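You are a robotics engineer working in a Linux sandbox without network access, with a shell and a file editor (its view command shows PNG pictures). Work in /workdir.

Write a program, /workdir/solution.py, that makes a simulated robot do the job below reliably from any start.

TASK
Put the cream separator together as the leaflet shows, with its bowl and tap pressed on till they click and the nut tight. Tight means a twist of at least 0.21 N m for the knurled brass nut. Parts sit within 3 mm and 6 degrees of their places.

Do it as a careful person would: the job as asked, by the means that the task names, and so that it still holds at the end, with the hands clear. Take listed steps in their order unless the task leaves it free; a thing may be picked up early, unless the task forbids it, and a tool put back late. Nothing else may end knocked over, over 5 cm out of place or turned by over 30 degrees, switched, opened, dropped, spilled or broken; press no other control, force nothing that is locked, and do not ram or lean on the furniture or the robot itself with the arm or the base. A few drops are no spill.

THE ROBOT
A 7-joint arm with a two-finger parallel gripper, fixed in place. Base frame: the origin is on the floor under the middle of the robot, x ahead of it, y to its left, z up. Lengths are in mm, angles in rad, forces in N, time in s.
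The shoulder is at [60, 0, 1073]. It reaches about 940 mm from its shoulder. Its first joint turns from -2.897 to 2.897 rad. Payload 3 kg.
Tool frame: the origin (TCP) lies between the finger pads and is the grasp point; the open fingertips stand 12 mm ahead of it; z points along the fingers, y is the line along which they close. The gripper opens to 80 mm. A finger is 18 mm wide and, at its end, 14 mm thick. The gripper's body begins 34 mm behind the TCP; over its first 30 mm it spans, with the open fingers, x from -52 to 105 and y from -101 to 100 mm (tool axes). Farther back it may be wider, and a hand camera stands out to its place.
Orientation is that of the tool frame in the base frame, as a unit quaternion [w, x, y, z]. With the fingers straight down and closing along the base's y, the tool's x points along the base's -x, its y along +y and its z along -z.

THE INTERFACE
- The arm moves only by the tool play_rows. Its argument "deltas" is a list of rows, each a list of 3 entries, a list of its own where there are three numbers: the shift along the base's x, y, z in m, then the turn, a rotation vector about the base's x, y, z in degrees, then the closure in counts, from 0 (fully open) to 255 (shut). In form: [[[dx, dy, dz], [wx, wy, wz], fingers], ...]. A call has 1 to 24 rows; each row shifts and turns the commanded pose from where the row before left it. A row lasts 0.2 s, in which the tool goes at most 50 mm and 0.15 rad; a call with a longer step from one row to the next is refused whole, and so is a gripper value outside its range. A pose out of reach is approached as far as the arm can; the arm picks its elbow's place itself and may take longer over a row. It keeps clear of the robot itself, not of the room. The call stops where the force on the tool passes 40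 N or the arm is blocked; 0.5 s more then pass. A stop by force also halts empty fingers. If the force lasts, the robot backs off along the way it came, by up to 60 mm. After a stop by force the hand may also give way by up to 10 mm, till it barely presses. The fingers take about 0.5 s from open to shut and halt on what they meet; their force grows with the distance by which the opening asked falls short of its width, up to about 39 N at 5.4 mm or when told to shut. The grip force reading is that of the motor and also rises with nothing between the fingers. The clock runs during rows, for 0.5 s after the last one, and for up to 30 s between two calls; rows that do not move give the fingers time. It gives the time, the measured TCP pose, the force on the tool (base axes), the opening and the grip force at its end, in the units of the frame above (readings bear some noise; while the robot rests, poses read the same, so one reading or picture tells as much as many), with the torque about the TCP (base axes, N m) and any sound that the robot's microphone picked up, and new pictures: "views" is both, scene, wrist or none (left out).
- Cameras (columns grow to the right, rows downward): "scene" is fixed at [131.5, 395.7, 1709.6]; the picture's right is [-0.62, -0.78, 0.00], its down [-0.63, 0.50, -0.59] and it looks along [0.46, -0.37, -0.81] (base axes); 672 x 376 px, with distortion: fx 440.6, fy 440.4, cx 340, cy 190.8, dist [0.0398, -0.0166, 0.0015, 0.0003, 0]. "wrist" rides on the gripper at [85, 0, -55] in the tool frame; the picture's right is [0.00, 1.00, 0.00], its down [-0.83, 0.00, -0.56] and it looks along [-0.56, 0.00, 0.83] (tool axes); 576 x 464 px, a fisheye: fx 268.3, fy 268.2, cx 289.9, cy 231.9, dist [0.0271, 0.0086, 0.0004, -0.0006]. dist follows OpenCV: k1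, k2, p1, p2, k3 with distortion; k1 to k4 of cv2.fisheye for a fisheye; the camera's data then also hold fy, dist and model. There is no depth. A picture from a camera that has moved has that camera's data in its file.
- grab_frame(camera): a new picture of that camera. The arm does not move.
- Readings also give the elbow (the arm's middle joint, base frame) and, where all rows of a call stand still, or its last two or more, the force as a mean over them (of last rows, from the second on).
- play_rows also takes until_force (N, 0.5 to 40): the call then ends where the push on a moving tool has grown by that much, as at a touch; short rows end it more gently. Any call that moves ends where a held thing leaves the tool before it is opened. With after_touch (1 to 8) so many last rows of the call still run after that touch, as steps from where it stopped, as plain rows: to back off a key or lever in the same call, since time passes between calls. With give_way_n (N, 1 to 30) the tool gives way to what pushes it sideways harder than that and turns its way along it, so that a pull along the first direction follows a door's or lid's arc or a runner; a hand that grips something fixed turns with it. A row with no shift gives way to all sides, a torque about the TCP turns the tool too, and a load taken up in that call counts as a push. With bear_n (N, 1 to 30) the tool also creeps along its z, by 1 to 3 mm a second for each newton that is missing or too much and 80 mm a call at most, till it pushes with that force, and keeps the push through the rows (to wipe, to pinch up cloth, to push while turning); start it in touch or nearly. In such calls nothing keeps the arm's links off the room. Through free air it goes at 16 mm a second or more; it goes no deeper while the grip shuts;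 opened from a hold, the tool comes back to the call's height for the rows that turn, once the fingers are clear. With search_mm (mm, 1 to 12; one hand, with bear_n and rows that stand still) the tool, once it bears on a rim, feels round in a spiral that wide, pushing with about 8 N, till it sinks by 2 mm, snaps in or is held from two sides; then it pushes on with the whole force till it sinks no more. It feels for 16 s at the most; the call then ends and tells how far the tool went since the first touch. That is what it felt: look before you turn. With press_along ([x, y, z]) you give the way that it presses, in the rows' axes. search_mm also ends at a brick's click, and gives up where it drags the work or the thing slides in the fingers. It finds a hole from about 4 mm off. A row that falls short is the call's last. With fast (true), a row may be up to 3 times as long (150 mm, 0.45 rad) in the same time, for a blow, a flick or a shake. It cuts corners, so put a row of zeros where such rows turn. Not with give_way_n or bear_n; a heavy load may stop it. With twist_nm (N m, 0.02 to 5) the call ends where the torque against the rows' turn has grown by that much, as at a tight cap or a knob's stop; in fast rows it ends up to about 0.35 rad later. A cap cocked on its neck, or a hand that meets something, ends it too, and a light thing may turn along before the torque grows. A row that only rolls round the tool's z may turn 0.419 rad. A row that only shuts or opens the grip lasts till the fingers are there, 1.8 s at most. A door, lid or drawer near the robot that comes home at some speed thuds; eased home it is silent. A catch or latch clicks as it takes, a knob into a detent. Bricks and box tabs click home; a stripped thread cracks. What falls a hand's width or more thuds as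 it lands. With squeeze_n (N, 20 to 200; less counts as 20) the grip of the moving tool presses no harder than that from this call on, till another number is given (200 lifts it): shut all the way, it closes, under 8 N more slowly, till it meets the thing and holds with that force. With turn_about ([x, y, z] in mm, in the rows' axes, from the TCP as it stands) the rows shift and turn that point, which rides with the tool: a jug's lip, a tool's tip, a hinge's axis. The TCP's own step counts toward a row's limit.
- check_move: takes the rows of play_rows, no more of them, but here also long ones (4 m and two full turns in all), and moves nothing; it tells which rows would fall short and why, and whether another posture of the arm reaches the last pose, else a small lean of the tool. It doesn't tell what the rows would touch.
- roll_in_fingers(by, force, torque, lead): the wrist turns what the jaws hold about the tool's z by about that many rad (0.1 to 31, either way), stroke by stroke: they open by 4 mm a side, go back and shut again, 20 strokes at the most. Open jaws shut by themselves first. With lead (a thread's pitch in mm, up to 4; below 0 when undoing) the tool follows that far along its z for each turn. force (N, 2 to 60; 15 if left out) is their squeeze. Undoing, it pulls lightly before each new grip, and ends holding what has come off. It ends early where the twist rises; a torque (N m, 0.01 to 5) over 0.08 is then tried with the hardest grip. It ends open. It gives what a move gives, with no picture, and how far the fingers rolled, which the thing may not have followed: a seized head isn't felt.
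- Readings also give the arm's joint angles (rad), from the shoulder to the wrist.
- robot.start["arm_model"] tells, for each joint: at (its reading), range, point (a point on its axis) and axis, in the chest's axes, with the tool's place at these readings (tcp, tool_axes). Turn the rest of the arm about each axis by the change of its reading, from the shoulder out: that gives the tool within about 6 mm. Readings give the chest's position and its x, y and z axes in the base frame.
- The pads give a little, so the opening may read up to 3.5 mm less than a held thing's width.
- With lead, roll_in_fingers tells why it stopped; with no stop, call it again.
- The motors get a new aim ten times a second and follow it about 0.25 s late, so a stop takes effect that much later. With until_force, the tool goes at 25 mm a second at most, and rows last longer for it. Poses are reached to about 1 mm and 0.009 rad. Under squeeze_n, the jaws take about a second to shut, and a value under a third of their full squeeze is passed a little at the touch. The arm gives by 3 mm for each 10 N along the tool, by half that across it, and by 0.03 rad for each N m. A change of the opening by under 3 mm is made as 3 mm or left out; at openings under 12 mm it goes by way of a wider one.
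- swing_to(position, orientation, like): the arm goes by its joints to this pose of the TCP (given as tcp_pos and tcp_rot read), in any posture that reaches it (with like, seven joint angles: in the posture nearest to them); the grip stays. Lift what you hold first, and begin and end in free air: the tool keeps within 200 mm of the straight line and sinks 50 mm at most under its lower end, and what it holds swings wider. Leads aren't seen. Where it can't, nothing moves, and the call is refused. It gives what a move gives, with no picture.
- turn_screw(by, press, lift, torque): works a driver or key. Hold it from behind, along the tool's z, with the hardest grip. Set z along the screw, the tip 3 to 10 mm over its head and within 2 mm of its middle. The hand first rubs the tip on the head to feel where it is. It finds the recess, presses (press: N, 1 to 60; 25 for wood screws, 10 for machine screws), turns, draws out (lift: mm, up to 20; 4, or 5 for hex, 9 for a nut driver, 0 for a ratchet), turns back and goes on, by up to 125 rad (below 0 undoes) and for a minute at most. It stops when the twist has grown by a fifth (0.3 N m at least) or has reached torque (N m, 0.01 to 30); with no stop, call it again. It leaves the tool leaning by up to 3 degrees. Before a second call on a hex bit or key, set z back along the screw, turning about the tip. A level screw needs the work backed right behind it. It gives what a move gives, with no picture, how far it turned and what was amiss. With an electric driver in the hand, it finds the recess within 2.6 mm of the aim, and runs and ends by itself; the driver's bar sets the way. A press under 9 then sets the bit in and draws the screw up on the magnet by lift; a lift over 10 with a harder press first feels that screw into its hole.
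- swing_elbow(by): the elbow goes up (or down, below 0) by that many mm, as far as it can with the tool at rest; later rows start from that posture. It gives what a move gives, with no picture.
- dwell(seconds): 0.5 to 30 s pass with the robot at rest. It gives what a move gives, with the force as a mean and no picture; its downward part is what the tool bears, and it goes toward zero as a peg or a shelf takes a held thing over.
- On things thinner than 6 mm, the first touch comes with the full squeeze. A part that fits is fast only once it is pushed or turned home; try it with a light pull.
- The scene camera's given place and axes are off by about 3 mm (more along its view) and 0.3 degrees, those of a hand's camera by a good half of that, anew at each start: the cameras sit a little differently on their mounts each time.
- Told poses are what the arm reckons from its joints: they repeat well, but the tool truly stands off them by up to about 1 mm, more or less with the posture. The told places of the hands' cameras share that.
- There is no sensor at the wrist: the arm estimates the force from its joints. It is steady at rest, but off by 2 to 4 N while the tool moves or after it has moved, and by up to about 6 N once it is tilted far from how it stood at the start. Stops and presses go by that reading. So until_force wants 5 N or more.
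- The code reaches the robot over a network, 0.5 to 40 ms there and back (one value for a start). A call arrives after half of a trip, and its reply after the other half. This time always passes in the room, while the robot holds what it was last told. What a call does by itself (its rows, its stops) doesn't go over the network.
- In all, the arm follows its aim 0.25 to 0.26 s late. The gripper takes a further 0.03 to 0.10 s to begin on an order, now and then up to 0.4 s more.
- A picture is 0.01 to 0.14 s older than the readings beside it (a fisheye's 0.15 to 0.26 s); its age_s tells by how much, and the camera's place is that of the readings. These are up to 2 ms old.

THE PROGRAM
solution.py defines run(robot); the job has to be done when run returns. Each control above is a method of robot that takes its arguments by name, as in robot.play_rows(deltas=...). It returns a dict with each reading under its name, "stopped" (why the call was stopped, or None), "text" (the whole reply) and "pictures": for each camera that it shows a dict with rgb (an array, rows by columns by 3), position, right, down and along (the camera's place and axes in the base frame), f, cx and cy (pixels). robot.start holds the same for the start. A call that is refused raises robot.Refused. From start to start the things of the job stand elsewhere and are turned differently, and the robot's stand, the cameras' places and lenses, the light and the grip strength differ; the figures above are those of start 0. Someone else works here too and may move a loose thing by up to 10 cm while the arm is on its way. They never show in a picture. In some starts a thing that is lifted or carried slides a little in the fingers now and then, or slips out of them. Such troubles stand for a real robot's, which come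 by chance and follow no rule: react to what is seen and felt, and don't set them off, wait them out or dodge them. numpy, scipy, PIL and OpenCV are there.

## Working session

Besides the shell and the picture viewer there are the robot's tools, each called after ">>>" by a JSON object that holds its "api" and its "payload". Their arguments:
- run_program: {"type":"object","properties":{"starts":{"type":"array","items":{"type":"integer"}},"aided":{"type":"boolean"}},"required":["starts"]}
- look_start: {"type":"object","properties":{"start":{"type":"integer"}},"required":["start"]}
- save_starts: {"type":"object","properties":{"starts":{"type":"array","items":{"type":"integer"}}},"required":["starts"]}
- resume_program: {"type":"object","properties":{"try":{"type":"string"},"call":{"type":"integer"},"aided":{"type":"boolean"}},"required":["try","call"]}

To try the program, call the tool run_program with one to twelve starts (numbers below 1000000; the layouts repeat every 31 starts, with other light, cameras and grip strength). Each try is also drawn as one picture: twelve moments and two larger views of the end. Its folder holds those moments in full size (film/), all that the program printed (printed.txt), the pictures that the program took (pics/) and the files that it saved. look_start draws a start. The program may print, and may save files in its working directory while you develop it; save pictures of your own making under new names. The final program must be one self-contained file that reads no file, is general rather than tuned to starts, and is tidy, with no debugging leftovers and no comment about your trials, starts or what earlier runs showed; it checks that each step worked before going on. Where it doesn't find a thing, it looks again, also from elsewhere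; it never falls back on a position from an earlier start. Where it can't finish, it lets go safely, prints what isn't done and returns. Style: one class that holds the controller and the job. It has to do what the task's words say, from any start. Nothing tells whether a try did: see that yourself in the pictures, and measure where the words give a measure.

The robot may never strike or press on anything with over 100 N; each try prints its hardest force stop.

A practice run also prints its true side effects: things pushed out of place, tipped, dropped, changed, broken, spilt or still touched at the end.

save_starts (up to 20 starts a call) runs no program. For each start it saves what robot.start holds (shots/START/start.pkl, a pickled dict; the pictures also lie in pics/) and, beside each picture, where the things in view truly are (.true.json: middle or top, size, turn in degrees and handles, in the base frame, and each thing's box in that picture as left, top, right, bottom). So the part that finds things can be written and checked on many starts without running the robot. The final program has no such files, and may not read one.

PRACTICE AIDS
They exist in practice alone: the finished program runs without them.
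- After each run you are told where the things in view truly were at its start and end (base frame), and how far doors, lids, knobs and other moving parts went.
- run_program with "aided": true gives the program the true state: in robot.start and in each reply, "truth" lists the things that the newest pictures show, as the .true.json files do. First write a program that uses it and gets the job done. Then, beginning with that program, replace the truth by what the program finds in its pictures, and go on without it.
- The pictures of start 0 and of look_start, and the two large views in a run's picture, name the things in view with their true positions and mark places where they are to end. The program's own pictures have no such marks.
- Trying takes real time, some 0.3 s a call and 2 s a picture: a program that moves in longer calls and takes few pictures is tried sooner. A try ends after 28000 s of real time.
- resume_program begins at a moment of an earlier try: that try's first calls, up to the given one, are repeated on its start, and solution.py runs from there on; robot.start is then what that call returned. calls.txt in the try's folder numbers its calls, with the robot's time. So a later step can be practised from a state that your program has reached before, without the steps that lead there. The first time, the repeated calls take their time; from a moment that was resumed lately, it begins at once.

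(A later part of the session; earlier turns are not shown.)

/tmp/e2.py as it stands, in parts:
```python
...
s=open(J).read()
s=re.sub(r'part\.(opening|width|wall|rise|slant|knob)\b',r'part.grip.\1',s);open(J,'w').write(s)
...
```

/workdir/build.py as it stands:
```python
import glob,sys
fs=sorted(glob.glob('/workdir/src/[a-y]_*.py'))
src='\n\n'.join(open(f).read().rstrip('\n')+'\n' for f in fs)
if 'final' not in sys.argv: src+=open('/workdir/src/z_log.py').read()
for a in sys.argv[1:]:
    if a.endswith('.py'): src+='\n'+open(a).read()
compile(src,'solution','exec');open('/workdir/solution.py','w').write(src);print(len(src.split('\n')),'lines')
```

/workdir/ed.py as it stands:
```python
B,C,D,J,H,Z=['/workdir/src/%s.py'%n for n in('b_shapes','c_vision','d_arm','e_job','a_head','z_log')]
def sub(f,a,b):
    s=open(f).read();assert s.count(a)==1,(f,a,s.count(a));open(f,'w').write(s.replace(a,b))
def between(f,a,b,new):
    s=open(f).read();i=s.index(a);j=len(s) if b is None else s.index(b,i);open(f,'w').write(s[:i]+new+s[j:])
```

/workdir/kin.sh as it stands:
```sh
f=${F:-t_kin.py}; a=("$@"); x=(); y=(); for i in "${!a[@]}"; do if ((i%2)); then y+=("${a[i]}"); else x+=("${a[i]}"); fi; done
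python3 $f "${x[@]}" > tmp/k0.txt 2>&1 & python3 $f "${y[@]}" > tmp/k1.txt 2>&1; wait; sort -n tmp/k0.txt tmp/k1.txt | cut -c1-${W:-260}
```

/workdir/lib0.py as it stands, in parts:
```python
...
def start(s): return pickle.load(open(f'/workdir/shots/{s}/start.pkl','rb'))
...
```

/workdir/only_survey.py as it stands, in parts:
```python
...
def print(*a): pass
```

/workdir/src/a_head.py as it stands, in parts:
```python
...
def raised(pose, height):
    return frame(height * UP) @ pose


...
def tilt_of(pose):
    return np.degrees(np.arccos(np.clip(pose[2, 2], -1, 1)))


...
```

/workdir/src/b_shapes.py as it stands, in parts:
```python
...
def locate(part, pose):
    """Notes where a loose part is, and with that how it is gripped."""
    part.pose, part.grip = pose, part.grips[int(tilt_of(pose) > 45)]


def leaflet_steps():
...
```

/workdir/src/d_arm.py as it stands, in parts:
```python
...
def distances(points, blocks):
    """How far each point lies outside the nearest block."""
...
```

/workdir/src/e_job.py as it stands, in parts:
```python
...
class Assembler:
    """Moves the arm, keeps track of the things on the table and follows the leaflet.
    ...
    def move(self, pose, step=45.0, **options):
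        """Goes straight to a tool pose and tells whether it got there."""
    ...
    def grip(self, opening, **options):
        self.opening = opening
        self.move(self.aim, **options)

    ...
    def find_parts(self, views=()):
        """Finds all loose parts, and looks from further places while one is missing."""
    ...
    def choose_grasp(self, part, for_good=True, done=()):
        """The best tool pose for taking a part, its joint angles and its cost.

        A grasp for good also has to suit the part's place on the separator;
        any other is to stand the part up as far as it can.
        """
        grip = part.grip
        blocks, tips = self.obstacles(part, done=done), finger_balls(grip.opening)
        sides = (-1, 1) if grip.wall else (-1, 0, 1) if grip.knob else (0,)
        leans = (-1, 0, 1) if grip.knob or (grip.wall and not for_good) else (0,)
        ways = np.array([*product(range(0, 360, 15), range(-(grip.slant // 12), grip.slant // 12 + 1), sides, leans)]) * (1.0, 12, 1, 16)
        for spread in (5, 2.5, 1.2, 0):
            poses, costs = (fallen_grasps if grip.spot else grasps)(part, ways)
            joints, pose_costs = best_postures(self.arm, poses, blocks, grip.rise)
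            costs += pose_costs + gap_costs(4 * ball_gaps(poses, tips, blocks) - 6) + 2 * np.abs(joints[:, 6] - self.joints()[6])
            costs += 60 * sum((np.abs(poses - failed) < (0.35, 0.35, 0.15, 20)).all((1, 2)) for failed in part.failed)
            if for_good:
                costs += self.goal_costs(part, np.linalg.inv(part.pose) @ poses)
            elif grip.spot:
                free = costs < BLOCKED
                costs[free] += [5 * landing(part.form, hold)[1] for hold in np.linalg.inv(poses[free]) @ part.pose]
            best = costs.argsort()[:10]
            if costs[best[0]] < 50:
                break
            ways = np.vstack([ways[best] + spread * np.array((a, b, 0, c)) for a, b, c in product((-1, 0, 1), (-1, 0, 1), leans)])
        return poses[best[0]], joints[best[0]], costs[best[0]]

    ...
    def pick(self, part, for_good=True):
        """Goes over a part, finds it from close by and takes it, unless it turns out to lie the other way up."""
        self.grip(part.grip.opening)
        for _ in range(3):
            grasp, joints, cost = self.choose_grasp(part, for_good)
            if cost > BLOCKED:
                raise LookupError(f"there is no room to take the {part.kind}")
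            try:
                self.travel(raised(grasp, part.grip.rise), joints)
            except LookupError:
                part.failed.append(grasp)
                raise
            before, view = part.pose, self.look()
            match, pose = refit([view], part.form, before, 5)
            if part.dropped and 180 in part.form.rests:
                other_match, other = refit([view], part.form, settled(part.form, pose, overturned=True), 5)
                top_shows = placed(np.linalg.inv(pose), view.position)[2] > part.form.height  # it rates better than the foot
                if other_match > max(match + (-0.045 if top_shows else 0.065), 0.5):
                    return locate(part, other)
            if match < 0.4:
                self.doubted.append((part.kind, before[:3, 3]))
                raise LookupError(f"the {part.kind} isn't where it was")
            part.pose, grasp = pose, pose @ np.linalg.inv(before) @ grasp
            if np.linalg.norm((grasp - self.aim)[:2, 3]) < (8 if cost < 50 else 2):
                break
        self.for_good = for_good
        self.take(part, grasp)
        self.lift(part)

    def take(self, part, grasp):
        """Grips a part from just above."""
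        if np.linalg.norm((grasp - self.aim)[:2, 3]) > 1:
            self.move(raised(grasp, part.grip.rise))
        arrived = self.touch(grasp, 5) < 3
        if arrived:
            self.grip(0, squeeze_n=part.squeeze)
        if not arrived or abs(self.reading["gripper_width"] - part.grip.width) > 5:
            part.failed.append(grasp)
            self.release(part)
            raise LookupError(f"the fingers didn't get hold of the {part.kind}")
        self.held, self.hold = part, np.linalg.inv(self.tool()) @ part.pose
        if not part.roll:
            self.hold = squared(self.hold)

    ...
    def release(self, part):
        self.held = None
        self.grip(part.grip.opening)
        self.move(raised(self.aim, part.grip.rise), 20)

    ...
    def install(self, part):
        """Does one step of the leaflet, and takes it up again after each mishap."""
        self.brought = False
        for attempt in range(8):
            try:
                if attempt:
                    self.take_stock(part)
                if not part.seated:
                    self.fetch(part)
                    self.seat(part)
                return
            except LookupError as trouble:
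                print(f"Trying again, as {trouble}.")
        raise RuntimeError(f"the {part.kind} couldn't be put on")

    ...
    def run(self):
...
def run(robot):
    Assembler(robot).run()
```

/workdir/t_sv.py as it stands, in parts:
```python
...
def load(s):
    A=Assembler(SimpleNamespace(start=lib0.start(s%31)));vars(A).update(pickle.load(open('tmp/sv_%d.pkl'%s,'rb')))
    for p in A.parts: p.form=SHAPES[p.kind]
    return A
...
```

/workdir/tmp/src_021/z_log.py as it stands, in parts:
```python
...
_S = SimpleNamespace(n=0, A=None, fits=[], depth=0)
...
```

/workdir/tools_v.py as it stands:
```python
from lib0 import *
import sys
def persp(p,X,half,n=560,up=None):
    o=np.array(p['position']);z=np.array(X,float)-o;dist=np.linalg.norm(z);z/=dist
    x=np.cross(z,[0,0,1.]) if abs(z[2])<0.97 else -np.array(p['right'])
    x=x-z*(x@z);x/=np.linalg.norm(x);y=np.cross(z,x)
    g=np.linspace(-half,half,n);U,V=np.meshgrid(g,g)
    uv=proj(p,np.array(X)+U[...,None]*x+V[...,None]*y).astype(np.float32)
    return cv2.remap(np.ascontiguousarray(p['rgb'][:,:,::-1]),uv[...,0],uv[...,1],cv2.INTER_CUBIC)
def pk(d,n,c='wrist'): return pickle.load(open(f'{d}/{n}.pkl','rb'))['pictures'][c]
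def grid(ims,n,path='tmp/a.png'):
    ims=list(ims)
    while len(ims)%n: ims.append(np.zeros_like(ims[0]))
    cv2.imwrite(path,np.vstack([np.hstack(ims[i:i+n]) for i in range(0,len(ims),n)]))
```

```bash
cd /workdir && ls runs/023_start26/; head -3 runs/023_start26/calls.txt; tail -2 runs/023_start26/calls.txt; grep "^   42[12] " runs/023_start26/log.txt | cut -c1-80; grep "^42[12] " runs/023_start26/calls.txt
cat > x_res.py <<'EOF'
_RESUME = 1
def _resume(robot):
    A = Assembler(SimpleNamespace(start=_pk.load(open('/workdir/shots/26/start.pkl', 'rb')))); vars(A).update(_pk.load(open(_FILE, 'rb')))
    A.robot, A.reading, A.views = robot, robot.start, []; _S.n = int(_re.findall(r'\d+', _FILE)[-1])
    for p, q in zip(A.parts, leaflet_steps()):
        i = p.grips[1] is p.grip; vars(p).update({**vars(q), **vars(p)}); p.form, p.grips = q.form, q.grips; p.grip = p.grips[i]
    _sv = Assembler.survey; Assembler.survey = lambda s: s.find_parts()
    A.parts0 = A.parts; _in = Assembler.install
    Assembler.install = lambda s, p: None if p.seated else _in(s, p)
    A.run()
EOF
echo "_FILE='/workdir/runs/023_start26/state_422.pkl'" > x_f.py; ls shots | head -40 | tr '\n' ' '; python3 build.py x_res.py x_f.py
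```

```text
calls.txt
film
film.png
fits.pkl
log.txt
pics
printed.txt
solution.py
state_163.pkl
state_212.pkl
state_231.pkl
state_255.pkl
state_275.pkl
state_294.pkl
state_313.pkl
state_332.pkl
state_375.pkl
state_422.pkl
1 2.2 s swing_to
2 3.0 s play_rows
3 5.5 s swing_to
541 1350.5 s play_rows
542 1351.4 s play_rows
   421 931.0 play_3 [579.6, 100.8, 965.7] F[-2.3, -0.4, 0.6] Tz-0.12 w43.0 g0 q[
   422 931.7 play_1 [579.6, 100.8, 965.3] F[-2.3, -0.3, 0.8] Tz-0.12 w43.0 g0 q[
421 931.0 s play_rows
422 931.7 s play_rows
0 1 10 11 12 13 14 15 16 17 18 19 2 20 21 22 23 24 25 26 27 28 29 3 30 4 5 6 7 8 9 1473 lines
```

```bash
cd /workdir && python3 - <<'EOF'
import sys;sys.path.insert(0,'/workdir')
from ed import *
sub(J,'''        self.release(part)
        locate(part, settled''','''        self.release(part)
        if tilt_of(goal) > 45:
            self.move(raised(self.aim, 50), 10)  # as it topples, it may lean on the hand
        locate(part, settled''')
EOF
python3 build.py x_res.py x_f.py
```

```text
1475 lines
```

>>> {"api": "resume_program", "payload": {"try": "023_start26", "call": 422}}

```text
start 26: the program ran to its end; ended at 1881 s after 203 calls; force stops 0; side effects: none; picture: runs/024_start26/film.png
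truly, at the start (base frame, mm): white cone disc middle [434.0, 500.0, 779.0], turned -79.0 degrees; white cone disc middle [452.0, 409.0, 779.0], turned -79.0 degrees; white cone disc middle [469.0, 319.0, 779.0], turned -79.0 degrees; white cone disc middle [524.0, 517.0, 779.0], turned -79.0 degrees; white cone disc middle [542.0, 427.0, 779.0], turned -79.0 degrees; red top disc middle [560.0, 337.0, 784.0], turned -79.0 degrees; separator bowl hood middle [723.0, 41.0, 769.0], turned 148.0 degrees; blue skim milk spout middle [426.0, -90.0, 753.0], turned -177.0 degrees; yellow cream spout middle [439.0, -314.0, 753.0], turned -178.0 degrees; white float chamber middle [429.0, 176.0, 763.0], turned -111.0 degrees; orange float middle [607.0, -41.0, 751.0], turned 134.0 degrees; separator milk tank middle [649.0, -237.0, 785.0], turned 1.0 degrees; separator bowl base middle [681.0, 426.0, 777.0], turned 72.0 degrees; knurled brass nut middle [696.0, 265.0, 746.0], turned 54.0 degrees; black milk tap middle [709.0, 549.0, 794.0], turned -114.0 degrees
truly, at the end (base frame, mm): blue skim milk spout middle [562.0, 124.0, 875.0], turned -144.0 degrees; yellow cream spout middle [559.0, 70.0, 895.0], turned -35.0 degrees; white float chamber middle [580.0, 100.0, 925.0], turned -111.0 degrees; orange float middle [534.0, -186.0, 751.0], turned 74.0 degrees; separator milk tank middle [649.0, -237.0, 785.0], turned 1.0 degrees; black milk tap middle [377.0, 408.0, 749.0], turned -130.0 degrees; disc holder middle [497.0, 418.0, 768.0], turned -79.0 degrees
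truly, parts that move: cream separator crank turns from 0 (shut) to 360 (open) degrees: 0 at the start, 0 to 0 on the way, 0 at the end
Trying again, as the float isn't where it was.
Trying again, as the float isn't where it was.
Trying again, as the float isn't where it was.
Trying again, as the float isn't where it was.
Trying again, as the float isn't to be seen.
Trying again, as the float isn't to be seen.
Trying again, as the float isn't to be seen.
Trying again, as the float isn't to be seen.
Stopped, as the float couldn't be put on. Not put on: float, tank, tap
```

```bash
cd /workdir; grep -v "^   [0-9]" runs/024_start26/log.txt | cut -c1-150 | grep -v "^ grasp \(chamber\)" | head -120
```

```text
find_parts 
install blue spout
 grasp blue spout cost 1002 tilt 1 q [-0.18, 0.47, 0.0, 2.43, -0.01, 0.26, -0.12]
 grasp blue spout cost 413 tilt 12 q [-0.18, 0.5, 0.0, 2.31, -0.05, 0.55, -0.08]
pick blue spout
 grasp blue spout cost 413 tilt 12 q [-0.18, 0.5, 0.0, 2.31, -0.05, 0.55, -0.08]
 fit ['blue spout'] held n433 0.71 at [431.  -80.1 766. ] d [-0.4 -0.3  0. ] rot [0. 0. 0.] tilt 180.0
 fit ['blue spout']  n433 0.80 at [430.9 -80.2 766. ] d [-0.1 -0.1  0. ] rot [ 0.  -0.   1.3] tilt 180.0
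 fit ['blue spout'] held n433 0.39 at [429.3 -79.7 740. ] d [-1.6  0.5  0. ] rot [0. 0. 0.] tilt 0.0
 fit ['blue spout']  n433 0.46 at [429.3 -79.9 740. ] d [-0.1 -0.2  0. ] rot [ 0.  0. -1.] tilt 0.0
 grasp blue spout cost 411 tilt 16 q [-0.16, 0.51, 0.0, 2.26, -0.06, 0.64, -0.08]
 fit ['blue spout'] held n437 0.80 at [432.1 -80.2 766. ] d [1.2 0.1 0. ] rot [0. 0. 0.] tilt 180.0
 fit ['blue spout']  n437 0.79 at [432.  -79.6 766. ] d [-0.1  0.6  0. ] rot [-0.   0.  -0.4] tilt 180.0
 fit ['blue spout'] held n437 0.38 at [431.1 -76.3 740. ] d [-0.9  3.3  0. ] rot [0. 0. 0.] tilt 0.0
 fit ['blue spout']  n437 0.44 at [431.  -76.6 740. ] d [-0.1 -0.3  0. ] rot [ 0.   0.  -0.3] tilt 0.0
take blue spout
 fit ['blue spout'] held n442 0.73 at [430.8 -77.  825.4] d [-0.9  2.4 -0.3] rot [ 0.9  0.2 -0. ] tilt 179.2
 fit ['blue spout'] held n442 0.75 at [430.8 -77.4 825.7] d [-0.9  2.   0. ] rot [ 2.1  0.5 -0. ] tilt 178.0
set_aside blue spout
 fit ['blue spout'] held n446 0.66 at [452.  -79.8 836.2] d [-0.   0.3 -0.1] rot [-0. -0.  0.] tilt 74.9
 fit ['blue spout'] held n446 0.65 at [452.  -80.  837.3] d [-0.   0.4  0.9] rot [ 0.5  1.6 -0. ] tilt 76.6
release blue spout
 grasp float cost 50 tilt 19 q [-1.03, 0.61, 0.5, 2.28, -1.7, 0.26, -1.53]
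 grasp blue spout cost 5 tilt 0 q [-0.36, 0.3, 0.0, 2.72, 0.0, 0.12, -3.24]
pick blue spout
 grasp blue spout cost 5 tilt 0 q [-0.36, 0.3, 0.0, 2.72, 0.0, 0.12, -3.24]
 fit ['blue spout'] held n454 0.79 at [445.5 -88.  740. ] d [ 5.8 -8.4  0. ] rot [0. 0. 0.] tilt 0.0
 fit ['blue spout']  n454 0.89 at [445.6 -88.  740. ] d [ 0. -0.  0.] rot [0.  0.  1.2] tilt 0.0
 fit ['blue spout'] held n454 0.30 at [448.  -81.3 766. ] d [2.4 6.7 0. ] rot [0. 0. 0.] tilt 180.0
 fit ['blue spout']  n454 0.39 at [447.7 -80.7 766. ] d [-0.3  0.6  0. ] rot [0.  0.  1.9] tilt 180.0
 grasp blue spout cost 5 tilt 0 q [-0.08, 0.32, 0.0, 2.68, 0.0, 0.14, -2.96]
 fit ['blue spout'] held n458 0.88 at [445.6 -88.  740. ] d [0. 0. 0.] rot [0. 0. 0.] tilt 0.0
 fit ['blue spout']  n458 0.93 at [445.6 -88.  740. ] d [ 0. -0.  0.] rot [0. 0. 1.] tilt 0.0
 fit ['blue spout'] held n458 0.34 at [440.  -90.3 766. ] d [-5.6 -2.3  0. ] rot [0. 0. 0.] tilt 180.0
 fit ['blue spout']  n458 0.39 at [440.  -90.5 766. ] d [-0.  -0.2  0. ] rot [ 0.  -0.  -0.6] tilt 180.0
take blue spout
 fit ['blue spout'] held n463 0.89 at [447.6 -86.6 779. ] d [-1.8 -1.8 -1.7] rot [-2.2 -0.3  1.6] tilt 2.4
 fit ['blue spout'] held n463 0.90 at [447.3 -86.5 779.1] d [-1.5 -1.8 -1.5] rot [-2.5 -0.9  1.5] tilt 2.8
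seat blue spout
lower blue spout
 fit ['blue spout'] held n468 0.79 at [580.4 100.  881. ] d [0.6 0.7 1.4] rot [ 1.6 -0.1 -1.3] tilt 1.5
 fit ['blue spout'] held n468 0.79 at [580.5 100.  880.9] d [0.7 0.8 1.3] rot [ 1.6 -0.1 -1.4] tilt 1.6
release blue spout
 fit ['blue spout']  n473 0.80 at [579.4 100.8 862. ] d [-0.1  0.2 -0. ] rot [-0.3  0.1  0.6] tilt 0.3
install yellow spout
 grasp yellow spout cost 1 tilt 0 q [-0.77, 0.41, 0.0, 2.5, 0.0, 0.24, 1.32]
 grasp yellow spout cost 1 tilt 0 q [-0.77, 0.41, 0.0, 2.5, 0.0, 0.24, 1.32]
pick yellow spout
 grasp yellow spout cost 1 tilt 0 q [-0.77, 0.41, 0.0, 2.5, 0.0, 0.24, 1.32]
 fit ['yellow spout'] held n478 0.93 at [ 439.9 -350.1  740. ] d [-0.2 -0.4  0. ] rot [0. 0. 0.] tilt 0.0
 fit ['yellow spout']  n478 0.94 at [ 440.  -350.1  740. ] d [0. 0. 0.] rot [0.  0.  1.1] tilt 0.0
take yellow spout
 fit ['yellow spout'] held n483 0.88 at [ 440.3 -347.7  783. ] d [-2.3 -0.5 -0. ] rot [ 0.1 -0.5  2.6] tilt 0.4
 fit ['yellow spout'] held n483 0.88 at [ 440.3 -347.7  783. ] d [-2.3 -0.5 -0. ] rot [ 0.1 -0.5  2.6] tilt 0.4
seat yellow spout
lower yellow spout
 fit ['yellow spout'] held n488 0.78 at [579.  100.3 908.1] d [-0.7  0.   0.1] rot [-0.2  0.2  0.2] tilt 0.4
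 fit ['yellow spout'] held n488 0.78 at [579.  100.3 908.1] d [-0.7  0.   0.1] rot [-0.2  0.2  0.2] tilt 0.4
release yellow spout
 fit ['yellow spout']  n493 0.80 at [579.6 100.4 882.1] d [ 0.1 -0.2  0.1] rot [ 0.1 -0.   0.1] tilt 0.1
install chamber
pick chamber
 fit ['chamber'] held n498 0.92 at [428.6 176.8 740. ] d [0.2 0.2 0. ] rot [0. 0. 0.] tilt 0.0
take chamber
 fit ['chamber'] held n502 0.75 at [428.1 177.1 797.1] d [ 0.2 -0.1 -0.1] rot [ 0.1 -0.3 -0. ] tilt 0.3
 fit ['chamber'] held n502 0.75 at [428.1 177.2 797.1] d [ 0.3 -0.1 -0.1] rot [ 0.1 -0.3 -0. ] tilt 0.3
seat chamber
lower chamber
 fit ['chamber'] held n507 0.72 at [579.6 100.4 928.1] d [0.1 0.1 0.1] rot [ 0.1 -0.  -0. ] tilt 0.1
 fit ['chamber'] held n507 0.72 at [579.6 100.4 928.1] d [0.1 0.1 0.1] rot [ 0.1 -0.  -0. ] tilt 0.1
release chamber
 fit ['chamber']  n512 0.88 at [579.2 100.7 901.8] d [-0.3  0.1 -0.2] rot [-0.1  0.1 -0. ] tilt 0.1
install float
 grasp float cost 49 tilt 19 q [-1.03, 0.61, 0.5, 2.28, -1.7, 0.26, -1.53]
 grasp float cost 49 tilt 19 q [-1.03, 0.61, 0.5, 2.28, -1.7, 0.26, -1.53]
pick float
 grasp float cost 49 tilt 19 q [-1.03, 0.61, 0.5, 2.28, -1.7, 0.26, -1.53]
 route gaps [ 34. 304.  -6.]
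 fit ['float'] held n517 0.05 at [ 540.3 -185.5  740. ] d [6.4 0.1 0. ] rot [0. 0. 0.] tilt 0.0
!! pick: LookupError("the float isn't where it was")
find_parts 
 grasp float cost 49 tilt 19 q [-1.03, 0.61, 0.5, 2.29, -1.7, 0.26, -1.53]
 grasp float cost 49 tilt 19 q [-1.03, 0.61, 0.5, 2.29, -1.7, 0.26, -1.53]
pick float
 grasp float cost 49 tilt 19 q [-1.03, 0.61, 0.5, 2.29, -1.7, 0.26, -1.53]
 route gaps [145. 311.  -6.]
 fit ['float'] held n531 0.12 at [ 538.7 -180.8  740. ] d [5. 5. 0.] rot [0. 0. 0.] tilt 0.0
!! pick: LookupError("the float isn't where it was")
find_parts 
 grasp float cost 49 tilt 19 q [-1.03, 0.61, 0.5, 2.28, -1.7, 0.26, -1.53]
 grasp float cost 49 tilt 19 q [-1.03, 0.61, 0.5, 2.28, -1.7, 0.26, -1.53]
pick float
 grasp float cost 49 tilt 19 q [-1.03, 0.61, 0.5, 2.28, -1.7, 0.26, -1.53]
 route gaps [144. 310.  -6.]
 fit ['float'] held n545 0.07 at [ 536.8 -184.5  740. ] d [3.  1.5 0. ] rot [0. 0. 0.] tilt 0.0
!! pick: LookupError("the float isn't where it was")
find_parts 
 grasp float cost 49 tilt 19 q [-1.03, 0.61, 0.5, 2.28, -1.7, 0.26, -1.53]
 grasp float cost 49 tilt 19 q [-1.03, 0.61, 0.5, 2.28, -1.7, 0.26, -1.53]
pick float
 grasp float cost 49 tilt 19 q [-1.03, 0.61, 0.5, 2.28, -1.7, 0.26, -1.53]
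 route gaps [145. 311.  -6.]
 fit ['float'] held n559 0.10 at [ 538.8 -182.6  740. ] d [4.8 3.2 0. ] rot [0. 0. 0.] tilt 0.0
!! pick: LookupError("the float isn't where it was")
find_parts 
find_parts 
find_parts 
find_parts 
!! install: RuntimeError("the float couldn't be put on")
stand_clear 
```

View /workdir/runs/024_start26/film.png

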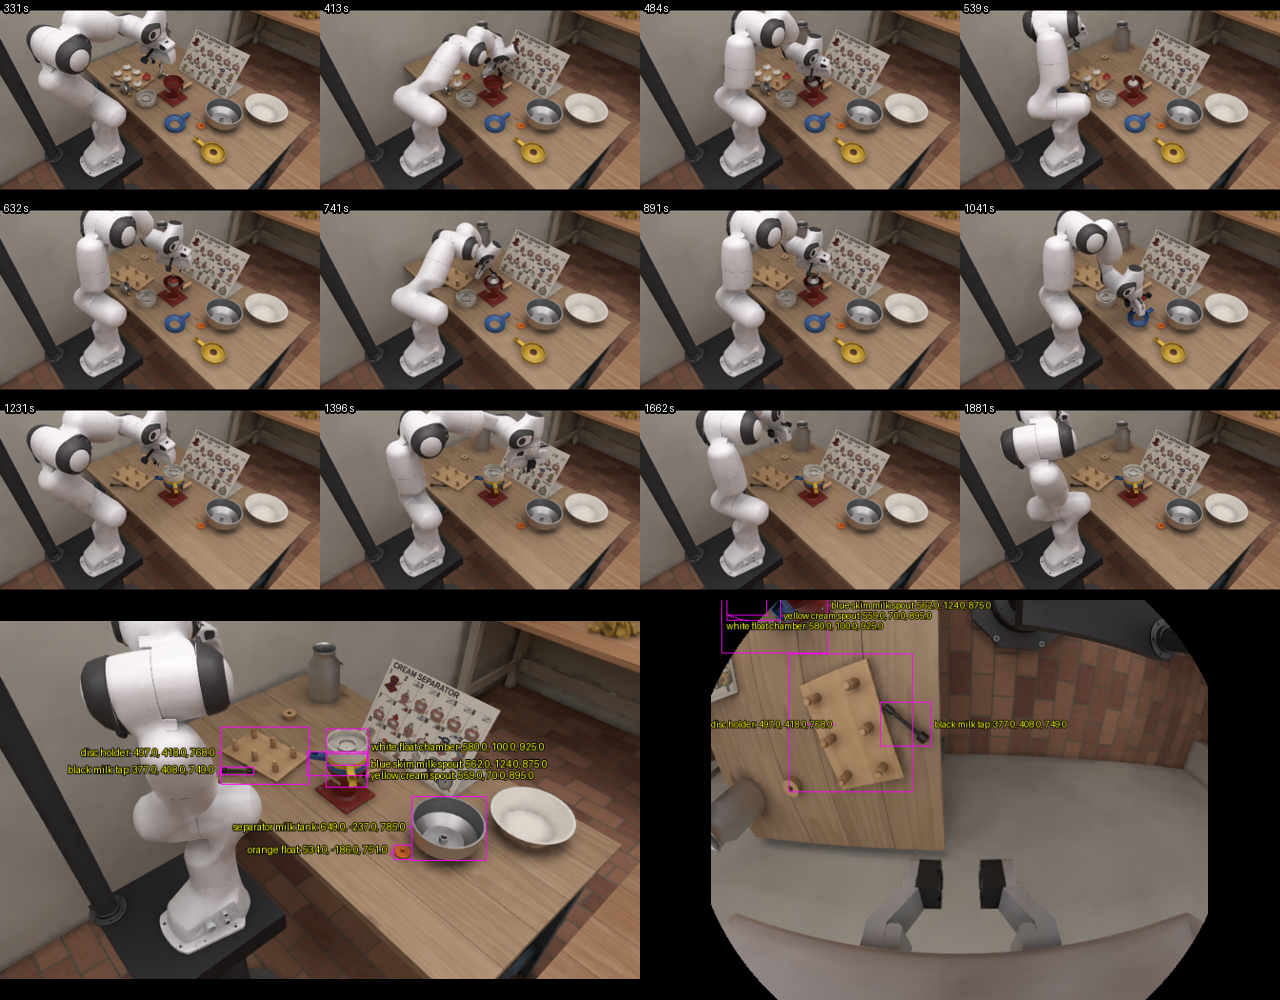

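```bash
cd /workdir && Z=6 SZ=600 C=2 python3 vf.py 024_start26:517,559
```

```text
(no output)
```

View /workdir/tmp/a.png

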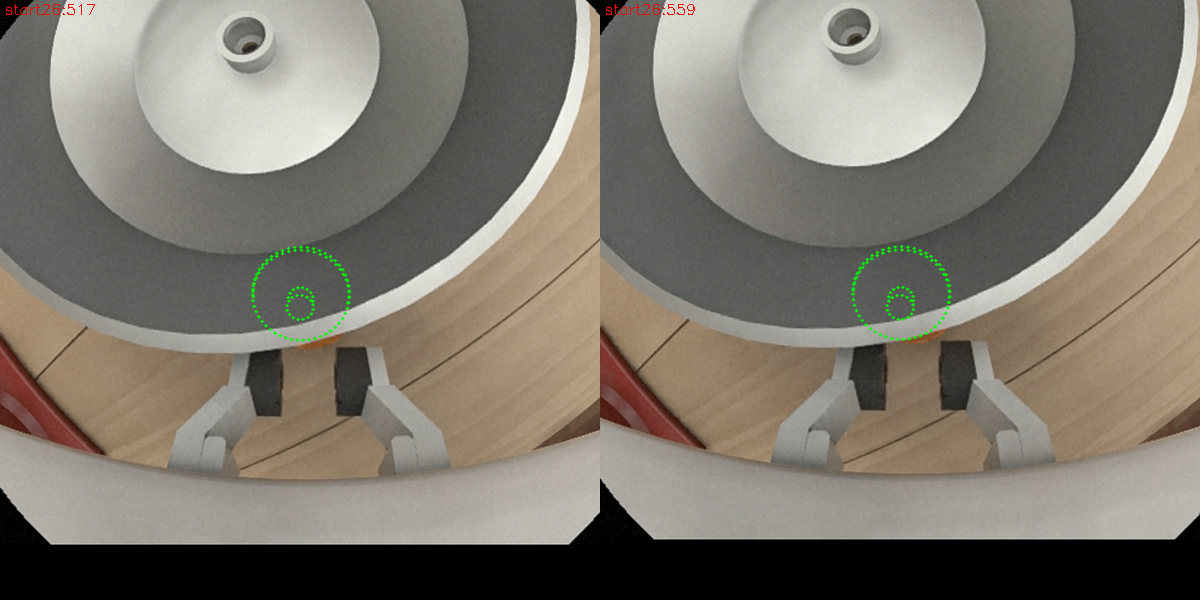

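```bash
cd /workdir && python3 - <<'EOF'
import sys;sys.path.insert(0,'/workdir')
from ed import *
sub(J,'''            if for_good:
                costs += self.goal_costs''','''            sights = np.linspace(raised(poses, grip.rise) @ (*self.camera, 1), poses[:, :, 3], 20)[:17, :, :3]
            costs += 200 * (distances(sights, blocks) < 0).any(0)
            if for_good:
                costs += self.goal_costs''')
sub(J,'''                self.doubted.append((part.kind, before[:3, 3]))
''','''                self.doubted.append((part.kind, before[:3, 3]))
                part.failed.append(grasp)
''')
EOF
cat > t_g.py <<'EOF'
from dev import *
A=Assembler(SimpleNamespace(start=pickle.load(open('shots/26/start.pkl','rb'))));vars(A).update(pickle.load(open(sys.argv[1],'rb')))
for p in A.parts:
    if p.kind in sys.argv[2:]:
        for fg in (True,False):
            g,j,c=A.choose_grasp(p,fg);print(p.kind,fg,round(c),round(180-tilt_of(g)),j.round(2),g[:3,0].round(2))
EOF
ls runs/024_start26/*.pkl; python3 t_g.py runs/024_start26/state_512.pkl float tank tap
```

```text
runs/024_start26/fits.pkl
runs/024_start26/state_429.pkl
runs/024_start26/state_473.pkl
runs/024_start26/state_493.pkl
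runs/024_start26/state_512.pkl
float True 47 22 [-1.03  0.61  0.5   2.28 -1.83  0.27 -1.4 ] [ 0.76 -0.53  0.37]
float False 47 22 [-1.03  0.61  0.5   2.28 -1.83  0.27 -1.4 ] [ 0.76 -0.53  0.37]
tank True 1 6 [-0.23  0.56  0.    2.01 -0.19  0.55 -0.06] [-1. -0. -0.]
tank False 1 6 [-0.23  0.56  0.    2.01 -0.19  0.55 -0.06] [-1. -0. -0.]
tap True 54 25 [ 2.19  1.1  -1.    2.13  0.81  0.71  1.44] [-0.66  0.62 -0.43]
tap False 5 24 [ 1.07  0.58  0.    2.15 -0.71  0.65 -0.7 ] [ 0.67 -0.62  0.41]
```

```bash
cd /workdir && python3 - <<'EOF'
import sys;sys.path.insert(0,'/workdir')
from ed import *
sub(J,'''poses[:, :, 3], 20)[:17, :, :3]
            costs += 200 * (distances(sights, blocks) < 0).any(0)''','''poses[:, :, 3], 20)[:14, :, :3]
            costs += 15 * np.clip(14 - distances(sights, blocks).min(0), 0, 14)''')
EOF
python3 t_g.py runs/024_start26/state_512.pkl float; time bash kin.sh $(seq 0 30)
```

```text
float True 66 37 [-0.38  0.5   0.    2.29 -2.21  0.38 -0.48] [ 0.5  -0.62  0.61]
float False 51 37 [-0.38  0.5   0.    2.29 -2.21  0.38 -0.48] [ 0.5  -0.62  0.61]
Still running in the background as job /tmp/bash_jobs.1000/e5e8287075c6 (pid 8489).
```

```bash
cd /workdir; J=/tmp/bash_jobs.1000/e5e8287075c6; cat $J/rc 2>/dev/null; cat $J/stdout; ls tmp/k0.txt tmp/k1.txt; wc -l tmp/k0.txt tmp/k1.txt
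```

```text
0
float True 66 37 [-0.38  0.5   0.    2.29 -2.21  0.38 -0.48] [ 0.5  -0.62  0.61]
float False 51 37 [-0.38  0.5   0.    2.29 -2.21  0.38 -0.48] [ 0.5  -0.62  0.61]
0 63s arm -1 pick nut | tips 5 pick yellow spout | room 0.24 pick hood | motion 52 |  
1 84s arm 4 pick white disc | tips 5 pick yellow spout | room 0.09 pick nut | motion 54 | *nut@[185, 328] c35 t-12 ->[0, 460] float@[151, 40] c61 t29 
2 79s arm 4 pick white disc | tips 5 pick yellow spout | room 0.23 carry white disc | motion 54 |  
3 69s arm 4 pick red disc | tips 5 pick yellow spout | room 0.25 carry tap | motion 49 |  
4 67s arm 4 pick white disc | tips 5 pick yellow spout | room 0.26 pick base | motion 55 |  
5 62s arm 4 pick white disc | tips 5 pick yellow spout | room 0.18 pick base | motion 54 |  
6 76s arm 2 pick chamber | tips 4 carry chamber | room 0.25 carry hood | motion 51 |  
7 88s arm -2 carry nut | tips 5 pick yellow spout | room 0.10 pick base | motion 56 | *nut@[10, 289] c27 t-12 ->[-100, -220] 
8 68s arm 4 pick white disc | tips 5 pick yellow spout | room 0.26 carry tap | motion 53 |  
9 71s arm 4 pick white disc | tips 5 pick yellow spout | room 0.26 pick base | motion 56 | *nut@[79, 423] c32 t-24 ->[20, 220] 
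10 61s arm 4 pick white disc | tips 5 pick yellow spout | room 0.24 pick tank | motion 53 |  
11 97s arm 4 pick red disc | tips 5 pick yellow spout | room 0.23 carry tap | motion 54 | *float@[104, -165] c33 t24 ->[-200, -260] *nut@[33, 448] c14 t12 ->[-80, -220] 
12 75s arm 4 pick white disc | tips 5 pick yellow spout | room 0.24 pick base | motion 49 |  
13 110s arm -0 pick float | tips 5 pick yellow spout | room 0.03 pick nut | motion 52 | *float@[142, -55] c140 t-18 ->[-200, 460] 
14 75s arm 4 pick white disc | tips 5 pick yellow spout | room 0.09 carry blue spout | motion 65 | blue spout@[-173, -153] c66 t7 
15 71s arm 0 carry nut | tips 5 pick yellow spout | room 0.05 carry blue spout | motion 59 | *nut@[-36, 95] c69 t24 ->[80, 220] 
16 64s arm 4 pick white disc | tips 5 pick yellow spout | room 0.22 pick tap | motion 49 |  
17 70s arm 4 pick white disc | tips 5 pick yellow spout | room 0.17 pick float | motion 53 | *float@[145, -156] c38 t24 ->[-80, -220] 
18 77s arm 2 pick nut | tips 5 pick yellow spout | room 0.10 carry blue spout | motion 59 |  
19 77s arm 4 pick white disc | tips 5 pick yellow spout | room 0.04 carry yellow spout | motion 67 | *nut@[-42, 480] c49 t-27 ->[0, 240] 
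20 101s arm -7 pick float | tips 5 pick yellow spout | room 0.05 pick float | motion 51 | *float@[149, 31] c278 t-3 ->[-200, -220] base@[169, 335] c82 t39 *nut@[153, 182] c34 t-24 ->[-20, 240] 
21 66s arm 4 pick red disc | tips 5 pick yellow spout | room 0.12 pick tap | motion 56 |  
22 70s arm 4 pick white disc | tips 5 pick yellow spout | room 0.26 pick tap | motion 51 |  
23 105s arm 0 pick float | tips 5 pick yellow spout | room 0.13 pick float | motion 53 | *float@[128, -69] c56 t-13 ->[-160, -320] 
24 111s arm 3 pick float | tips 5 pick yellow spout | room 0.14 pick base | motion 52 | float@[146, -23] c102 t31 
25 90s arm 4 pick white disc | tips 5 pick yellow spout | room 0.24 pick hood | motion 48 | *chamber@[-124, 78] c0 t0 ->[-180, 80] 
26 79s arm 1 pick float | tips 5 pick yellow spout | room 0.25 carry tap | motion 52 |  
27 77s arm 4 pick white disc | tips 5 pick yellow spout | room 0.29 pick white disc | motion 51 |  
28 83s arm -8 carry nut | tips 5 pick yellow spout | room 0.26 pick hood | motion 55 | *nut@[-88, 492] c17 t-12 ->[-100, -240] 
29 88s arm 4 pick white disc | tips 3 carry chamber | room 0.25 carry tap | motion 51 |  
30 81s arm 4 pick white disc | tips 5 pick yellow spout | room 0.17 pick tap | motion 52 |  
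tmp/k0.txt
tmp/k1.txt
  16 tmp/k0.txt
  15 tmp/k1.txt
  31 total
```

```bash
cd /workdir && python3 build.py x_res.py x_f.py
```

```text
1478 lines
```

>>> {"api": "resume_program", "payload": {"try": "023_start26", "call": 422}}

```text
start 26: the program ran to its end; ended at 1262 s after 156 calls; force stops 0; side effects: none; picture: runs/025_start26/film.png
truly, at the start (base frame, mm): white cone disc middle [434.0, 500.0, 779.0], turned -79.0 degrees; white cone disc middle [452.0, 409.0, 779.0], turned -79.0 degrees; white cone disc middle [469.0, 319.0, 779.0], turned -79.0 degrees; white cone disc middle [524.0, 517.0, 779.0], turned -79.0 degrees; white cone disc middle [542.0, 427.0, 779.0], turned -79.0 degrees; red top disc middle [560.0, 337.0, 784.0], turned -79.0 degrees; separator bowl hood middle [723.0, 41.0, 769.0], turned 148.0 degrees; blue skim milk spout middle [426.0, -90.0, 753.0], turned -177.0 degrees; yellow cream spout middle [439.0, -314.0, 753.0], turned -178.0 degrees; white float chamber middle [429.0, 176.0, 763.0], turned -111.0 degrees; orange float middle [607.0, -41.0, 751.0], turned 134.0 degrees; separator milk tank middle [649.0, -237.0, 785.0], turned 1.0 degrees; separator bowl base middle [681.0, 426.0, 777.0], turned 72.0 degrees; knurled brass nut middle [696.0, 265.0, 746.0], turned 54.0 degrees; black milk tap middle [709.0, 549.0, 794.0], turned -114.0 degrees
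truly, at the end (base frame, mm): blue skim milk spout middle [563.0, 124.0, 875.0], turned -144.0 degrees; yellow cream spout middle [560.0, 70.0, 895.0], turned -34.0 degrees; white float chamber middle [580.0, 100.0, 925.0], turned -111.0 degrees; separator milk tank middle [580.0, 99.0, 987.0], turned 30.0 degrees; black milk tap middle [580.0, 99.0, 1006.0], turned -1.0 degrees; cream separator crank middle [692.0, 100.0, 777.0], turned to 0.0 degrees (shut 0.0, open 360.0)
truly, parts that move: cream separator crank turns from 0 (shut) to 360 (open) degrees: 0 at the start, 0 to 0 on the way, 0 at the end
The separator is together.
```

```bash
cd /workdir; awk '/install float/{c=1} c' runs/025_start26/log.txt | grep -v "^   [0-9]" | cut -c1-150; awk '/press_home/{c=1} c' runs/025_start26/log.txt | cut -c1-200 | head -16; python3 build.py
```

```text
install float
 grasp float cost 66 tilt 37 q [-0.38, 0.5, 0.0, 2.29, -2.21, 0.38, -0.48]
 grasp float cost 50 tilt 37 q [-0.38, 0.5, 0.0, 2.29, -2.21, 0.38, -0.48]
 grasp float cost 66 tilt 37 q [-0.38, 0.5, 0.0, 2.29, -2.21, 0.38, -0.48]
pick float
 grasp float cost 66 tilt 37 q [-0.38, 0.5, 0.0, 2.29, -2.21, 0.38, -0.48]
 route gaps [ 32. 212.  -5.]
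 fit ['float'] held n515 0.68 at [ 534.2 -185.5  740. ] d [0.2 0.2 0. ] rot [0. 0. 0.] tilt 0.0
take float
 fit ['float'] held n519 0.63 at [ 534.3 -185.9  784.7] d [-0.4 -0.1  0. ] rot [-0.   0.2  0. ] tilt 0.3
 fit ['float'] held n519 0.62 at [ 534.4 -186.   784.7] d [-0.5 -0.1  0. ] rot [-0.   0.9 -0. ] tilt 0.9
 fit ['float'] held n519 0.62 at [ 534.4 -186.   784.7] d [-0. -0. -0.] rot [-0.   0.1 -0. ] tilt 0.9
 fit ['float'] held n519 0.59 at [ 532.  -183.   775.6] d [ 3.8 -0.  -1.1] rot [ 0.  -5.6 -0. ] tilt 4.7
 fit ['float'] held n519 0.59 at [ 531.9 -183.   775.6] d [0. 0. 0.] rot [-0.  -0.3  0. ] tilt 5.0
seat float
 route gaps [-15. 287.  20.]
lower float
 fit ['float'] held n524 0.63 at [578.9 101.  943.9] d [-0.3  0.1  0.2] rot [ 0.  -0.1  0. ] tilt 0.3
 fit ['float'] held n524 0.65 at [578.8 101.3 943.6] d [-0.2  0.4 -0.1] rot [ 0.2 -3.  -0. ] tilt 3.2
 fit ['float'] held n524 0.68 at [578.7 101.3 943.7] d [-0.   0.1  0. ] rot [ 0.2 -1.8 -0. ] tilt 5.0
 fit ['float'] held n524 0.65 at [579.1 101.3 942.9] d [ 0.3 -0.3  7.2] rot [-0.1 -0.1  0. ] tilt 5.2
 fit ['float'] held n524 0.64 at [579.3 101.3 942.3] d [ 0.1 -0.2 -0.5] rot [-0.1 -2.3  0. ] tilt 7.4
release float
 fit ['float']  n529 0.77 at [579.9  99.3 924.3] d [ 0.4 -1.6  0.3] rot [0.  0.2 0. ] tilt 0.2
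install tank
 grasp tank cost 1 tilt 6 q [-0.25, 0.51, 0.0, 2.12, -0.2, 0.47, -0.33]
 grasp tank cost 1 tilt 6 q [-0.25, 0.51, 0.0, 2.12, -0.2, 0.47, -0.33]
pick tank
 grasp tank cost 1 tilt 6 q [-0.25, 0.51, 0.0, 2.12, -0.2, 0.47, -0.33]
 fit ['tank'] held n534 0.86 at [ 648.8 -235.5  740. ] d [-0.7  0.7  0. ] rot [0. 0. 0.] tilt 0.0
take tank
 fit ['tank'] held n538 0.68 at [ 647.1 -235.6  802.3] d [-0.8 -0.4 -1.3] rot [ 0.5  0.  -0.4] tilt 1.1
 fit ['tank'] held n538 0.68 at [ 647.1 -235.6  802.3] d [-0.8 -0.4 -1.3] rot [ 0.5  0.  -0.4] tilt 1.1
seat tank
lower tank
 fit ['tank'] held n543 0.69 at [579.2 101.1 960. ] d [ 0.   0.  -0.1] rot [0. 0. 0.] tilt 0.1
 fit ['tank'] held n543 0.69 at [579.2 101.1 959.9] d [ 0.   0.  -0.1] rot [0. 0. 0.] tilt 0.1
release tank
 fit ['tank']  n548 0.85 at [579.4 100.5 942. ] d [-0.1 -0.1 -0. ] rot [-0.1  0.  -0. ] tilt 0.1
install tap
 grasp tap cost 54 tilt 25 q [2.19, 1.1, -1.0, 2.14, 0.81, 0.71, 1.43]
 grasp tap cost 54 tilt 25 q [2.19, 1.1, -1.0, 2.14, 0.81, 0.71, 1.43]
pick tap
 grasp tap cost 54 tilt 25 q [2.19, 1.1, -1.0, 2.14, 0.81, 0.71, 1.43]
 fit ['tap'] held n554 0.75 at [414.8 373.  746.8] d [-0.   1.8  0. ] rot [-0.  -0.  -0.3] tilt 87.0
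 grasp tap cost 51 tilt 25 q [2.19, 1.1, -1.0, 2.13, 0.81, 0.71, 1.44]
 fit ['tap'] held n556 0.76 at [414.8 373.1 746.8] d [-0.   0.1  0. ] rot [-0.   0.   0.1] tilt 87.0
take tap
 fit ['tap'] held n561 0.75 at [406.7 367.7 809.3] d [0.3 0.3 0.4] rot [ 0.  -0.4 -0. ] tilt 87.4
 fit ['tap'] held n561 0.76 at [407.1 367.4 810.1] d [0.8 0.3 1.2] rot [ 0.  -0.9 -0. ] tilt 87.9
seat tap
lower tap
 fit ['tap'] held n567 0.90 at [579.4 100.6 976.1] d [ 0.2 -0.1 -0.5] rot [-0.1 -0.2 -0. ] tilt 0.3
 fit ['tap'] held n567 0.90 at [579.7 100.4 976. ] d [ 0.3 -0.4 -0.6] rot [-0.3 -0.3 -0. ] tilt 0.5
press_home 
release tap
 fit ['tap']  n577 0.97 at [579.4 100.4 951.7] d [ 0.  -0.  -0.1] rot [-0.   0.2  0. ] tilt 0.2
stand_clear 
press_home 
   570 1254.9 play_2 [584.3, 103.4, 1054.6] F[-1.5, 3.7, 4.1] Tz0.24 w20.6 g45 q[0.34, 0.68, 0.02, 1.22, -0.41, 2.27, -0.43] stops so far: 1
   571 1255.8 play_2 [584.3, 103.5, 1054.4] F[-1.5, 3.5, 11.8] Tz0.20 w20.6 g46 q[0.34, 0.68, 0.02, 1.22, -0.41, 2.27, -0.43] stops so far: 1
   572 1256.7 play_2 [584.4, 103.7, 1054.3] F[-1.6, 3.8, 17.4] Tz0.19 w20.6 g45 q[0.34, 0.68, 0.02, 1.21, -0.41, 2.27, -0.43] stops so far: 1
   573 1257.7 play_2 [584.0, 103.9, 1053.3] F[-3.4, 2.0, 21.0] Tz0.14 w20.6 g45 q[0.34, 0.68, 0.02, 1.22, -0.41, 2.27, -0.43] heard: snap; stops so far: 1
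   574 1258.4 play_1 [583.9, 103.8, 1053.3] F[-1.7, 2.0, -0.1] Tz0.12 w20.6 g45 q[0.34, 0.68, 0.02, 1.22, -0.41, 2.27, -0.42] stops so far: 1
release tap
   575 1259.3 play_1 [583.9, 103.7, 1053.3] F[-1.4, 2.4, -0.7] Tz0.13 w38.8 g0 q[0.34, 0.68, 0.02, 1.22, -0.41, 2.27, -0.42] stops so far: 1
   576 1260.4 play_3 [584.1, 104.3, 1113.6] F[-0.7, 1.6, -0.4] Tz-0.01 w38.8 g0 q[0.35, 0.66, 0.02, 1.1, -0.45, 2.39, -0.49] stops so far: 1
   577 1261.2 play_1 [584.0, 104.2, 1113.5] F[-0.7, 1.8, -0.4] Tz0.01 w38.8 g0 q[0.35, 0.66, 0.02, 1.1, -0.45, 2.39, -0.49] stops so far: 1
 fit ['tap']  n577 0.97 at [579.4 100.4 951.7] d [ 0.  -0.  -0.1] rot [-0.   0.2  0. ] tilt 0.2
stand_clear 
   578 1262.2 play_2 [583.9, 104.0, 1164.3] F[-2.5, 2.1, 0.2] Tz0.01 w38.8 g0 q[0.37, 0.68, 0.0, 0.95, -0.5, 2.51, -0.58] stops so far: 1
1465 lines
```

View /workdir/runs/025_start26/film.png

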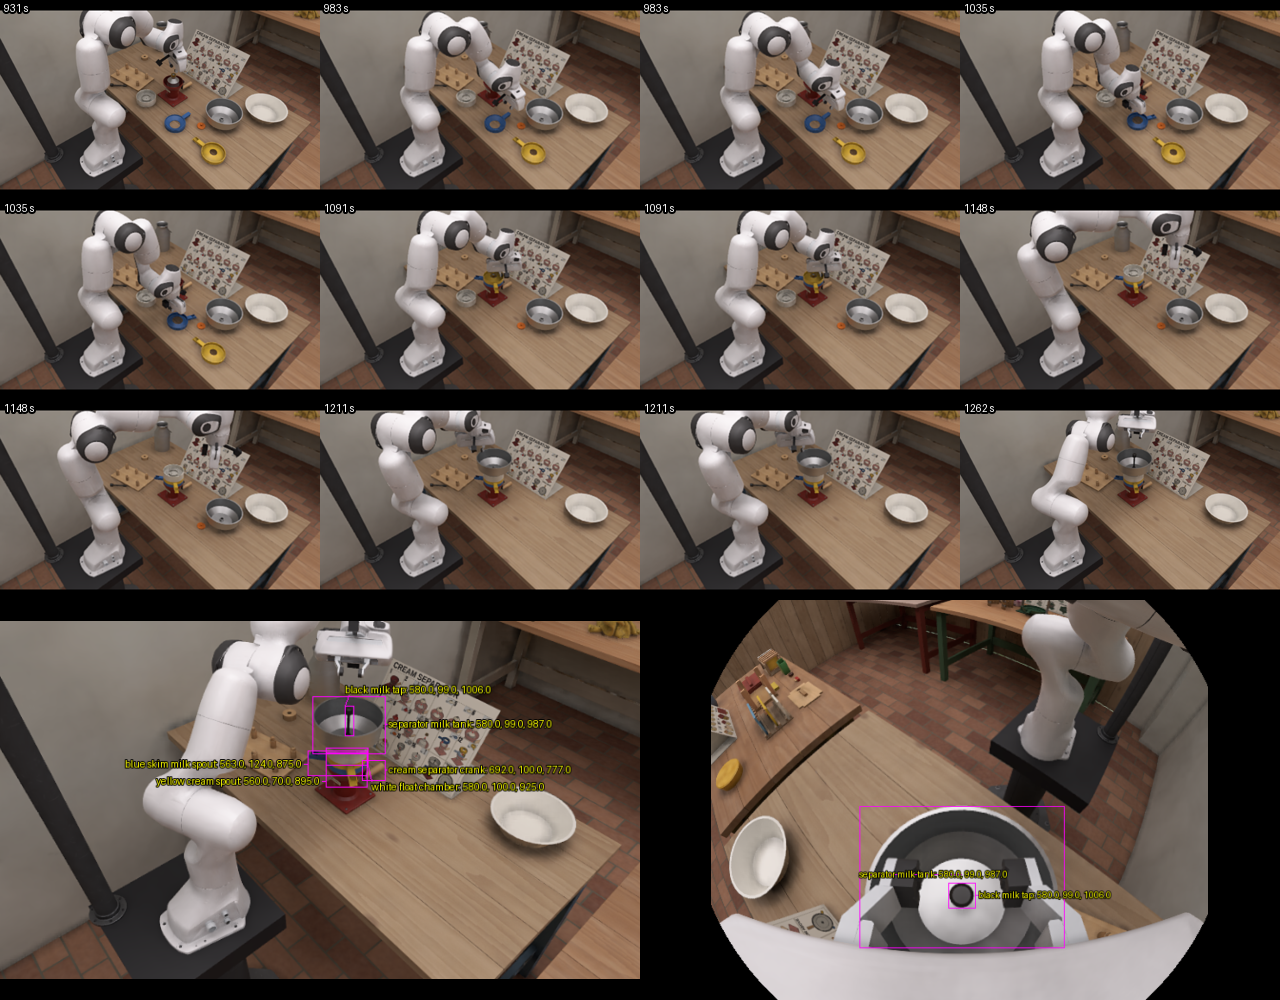

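```bash
cd /workdir && sed -i 's/for attempt in range(8):/for attempt in range(10):/' src/e_job.py && python3 build.py && cp -r src tmp/src_026
```

```text
1465 lines
```

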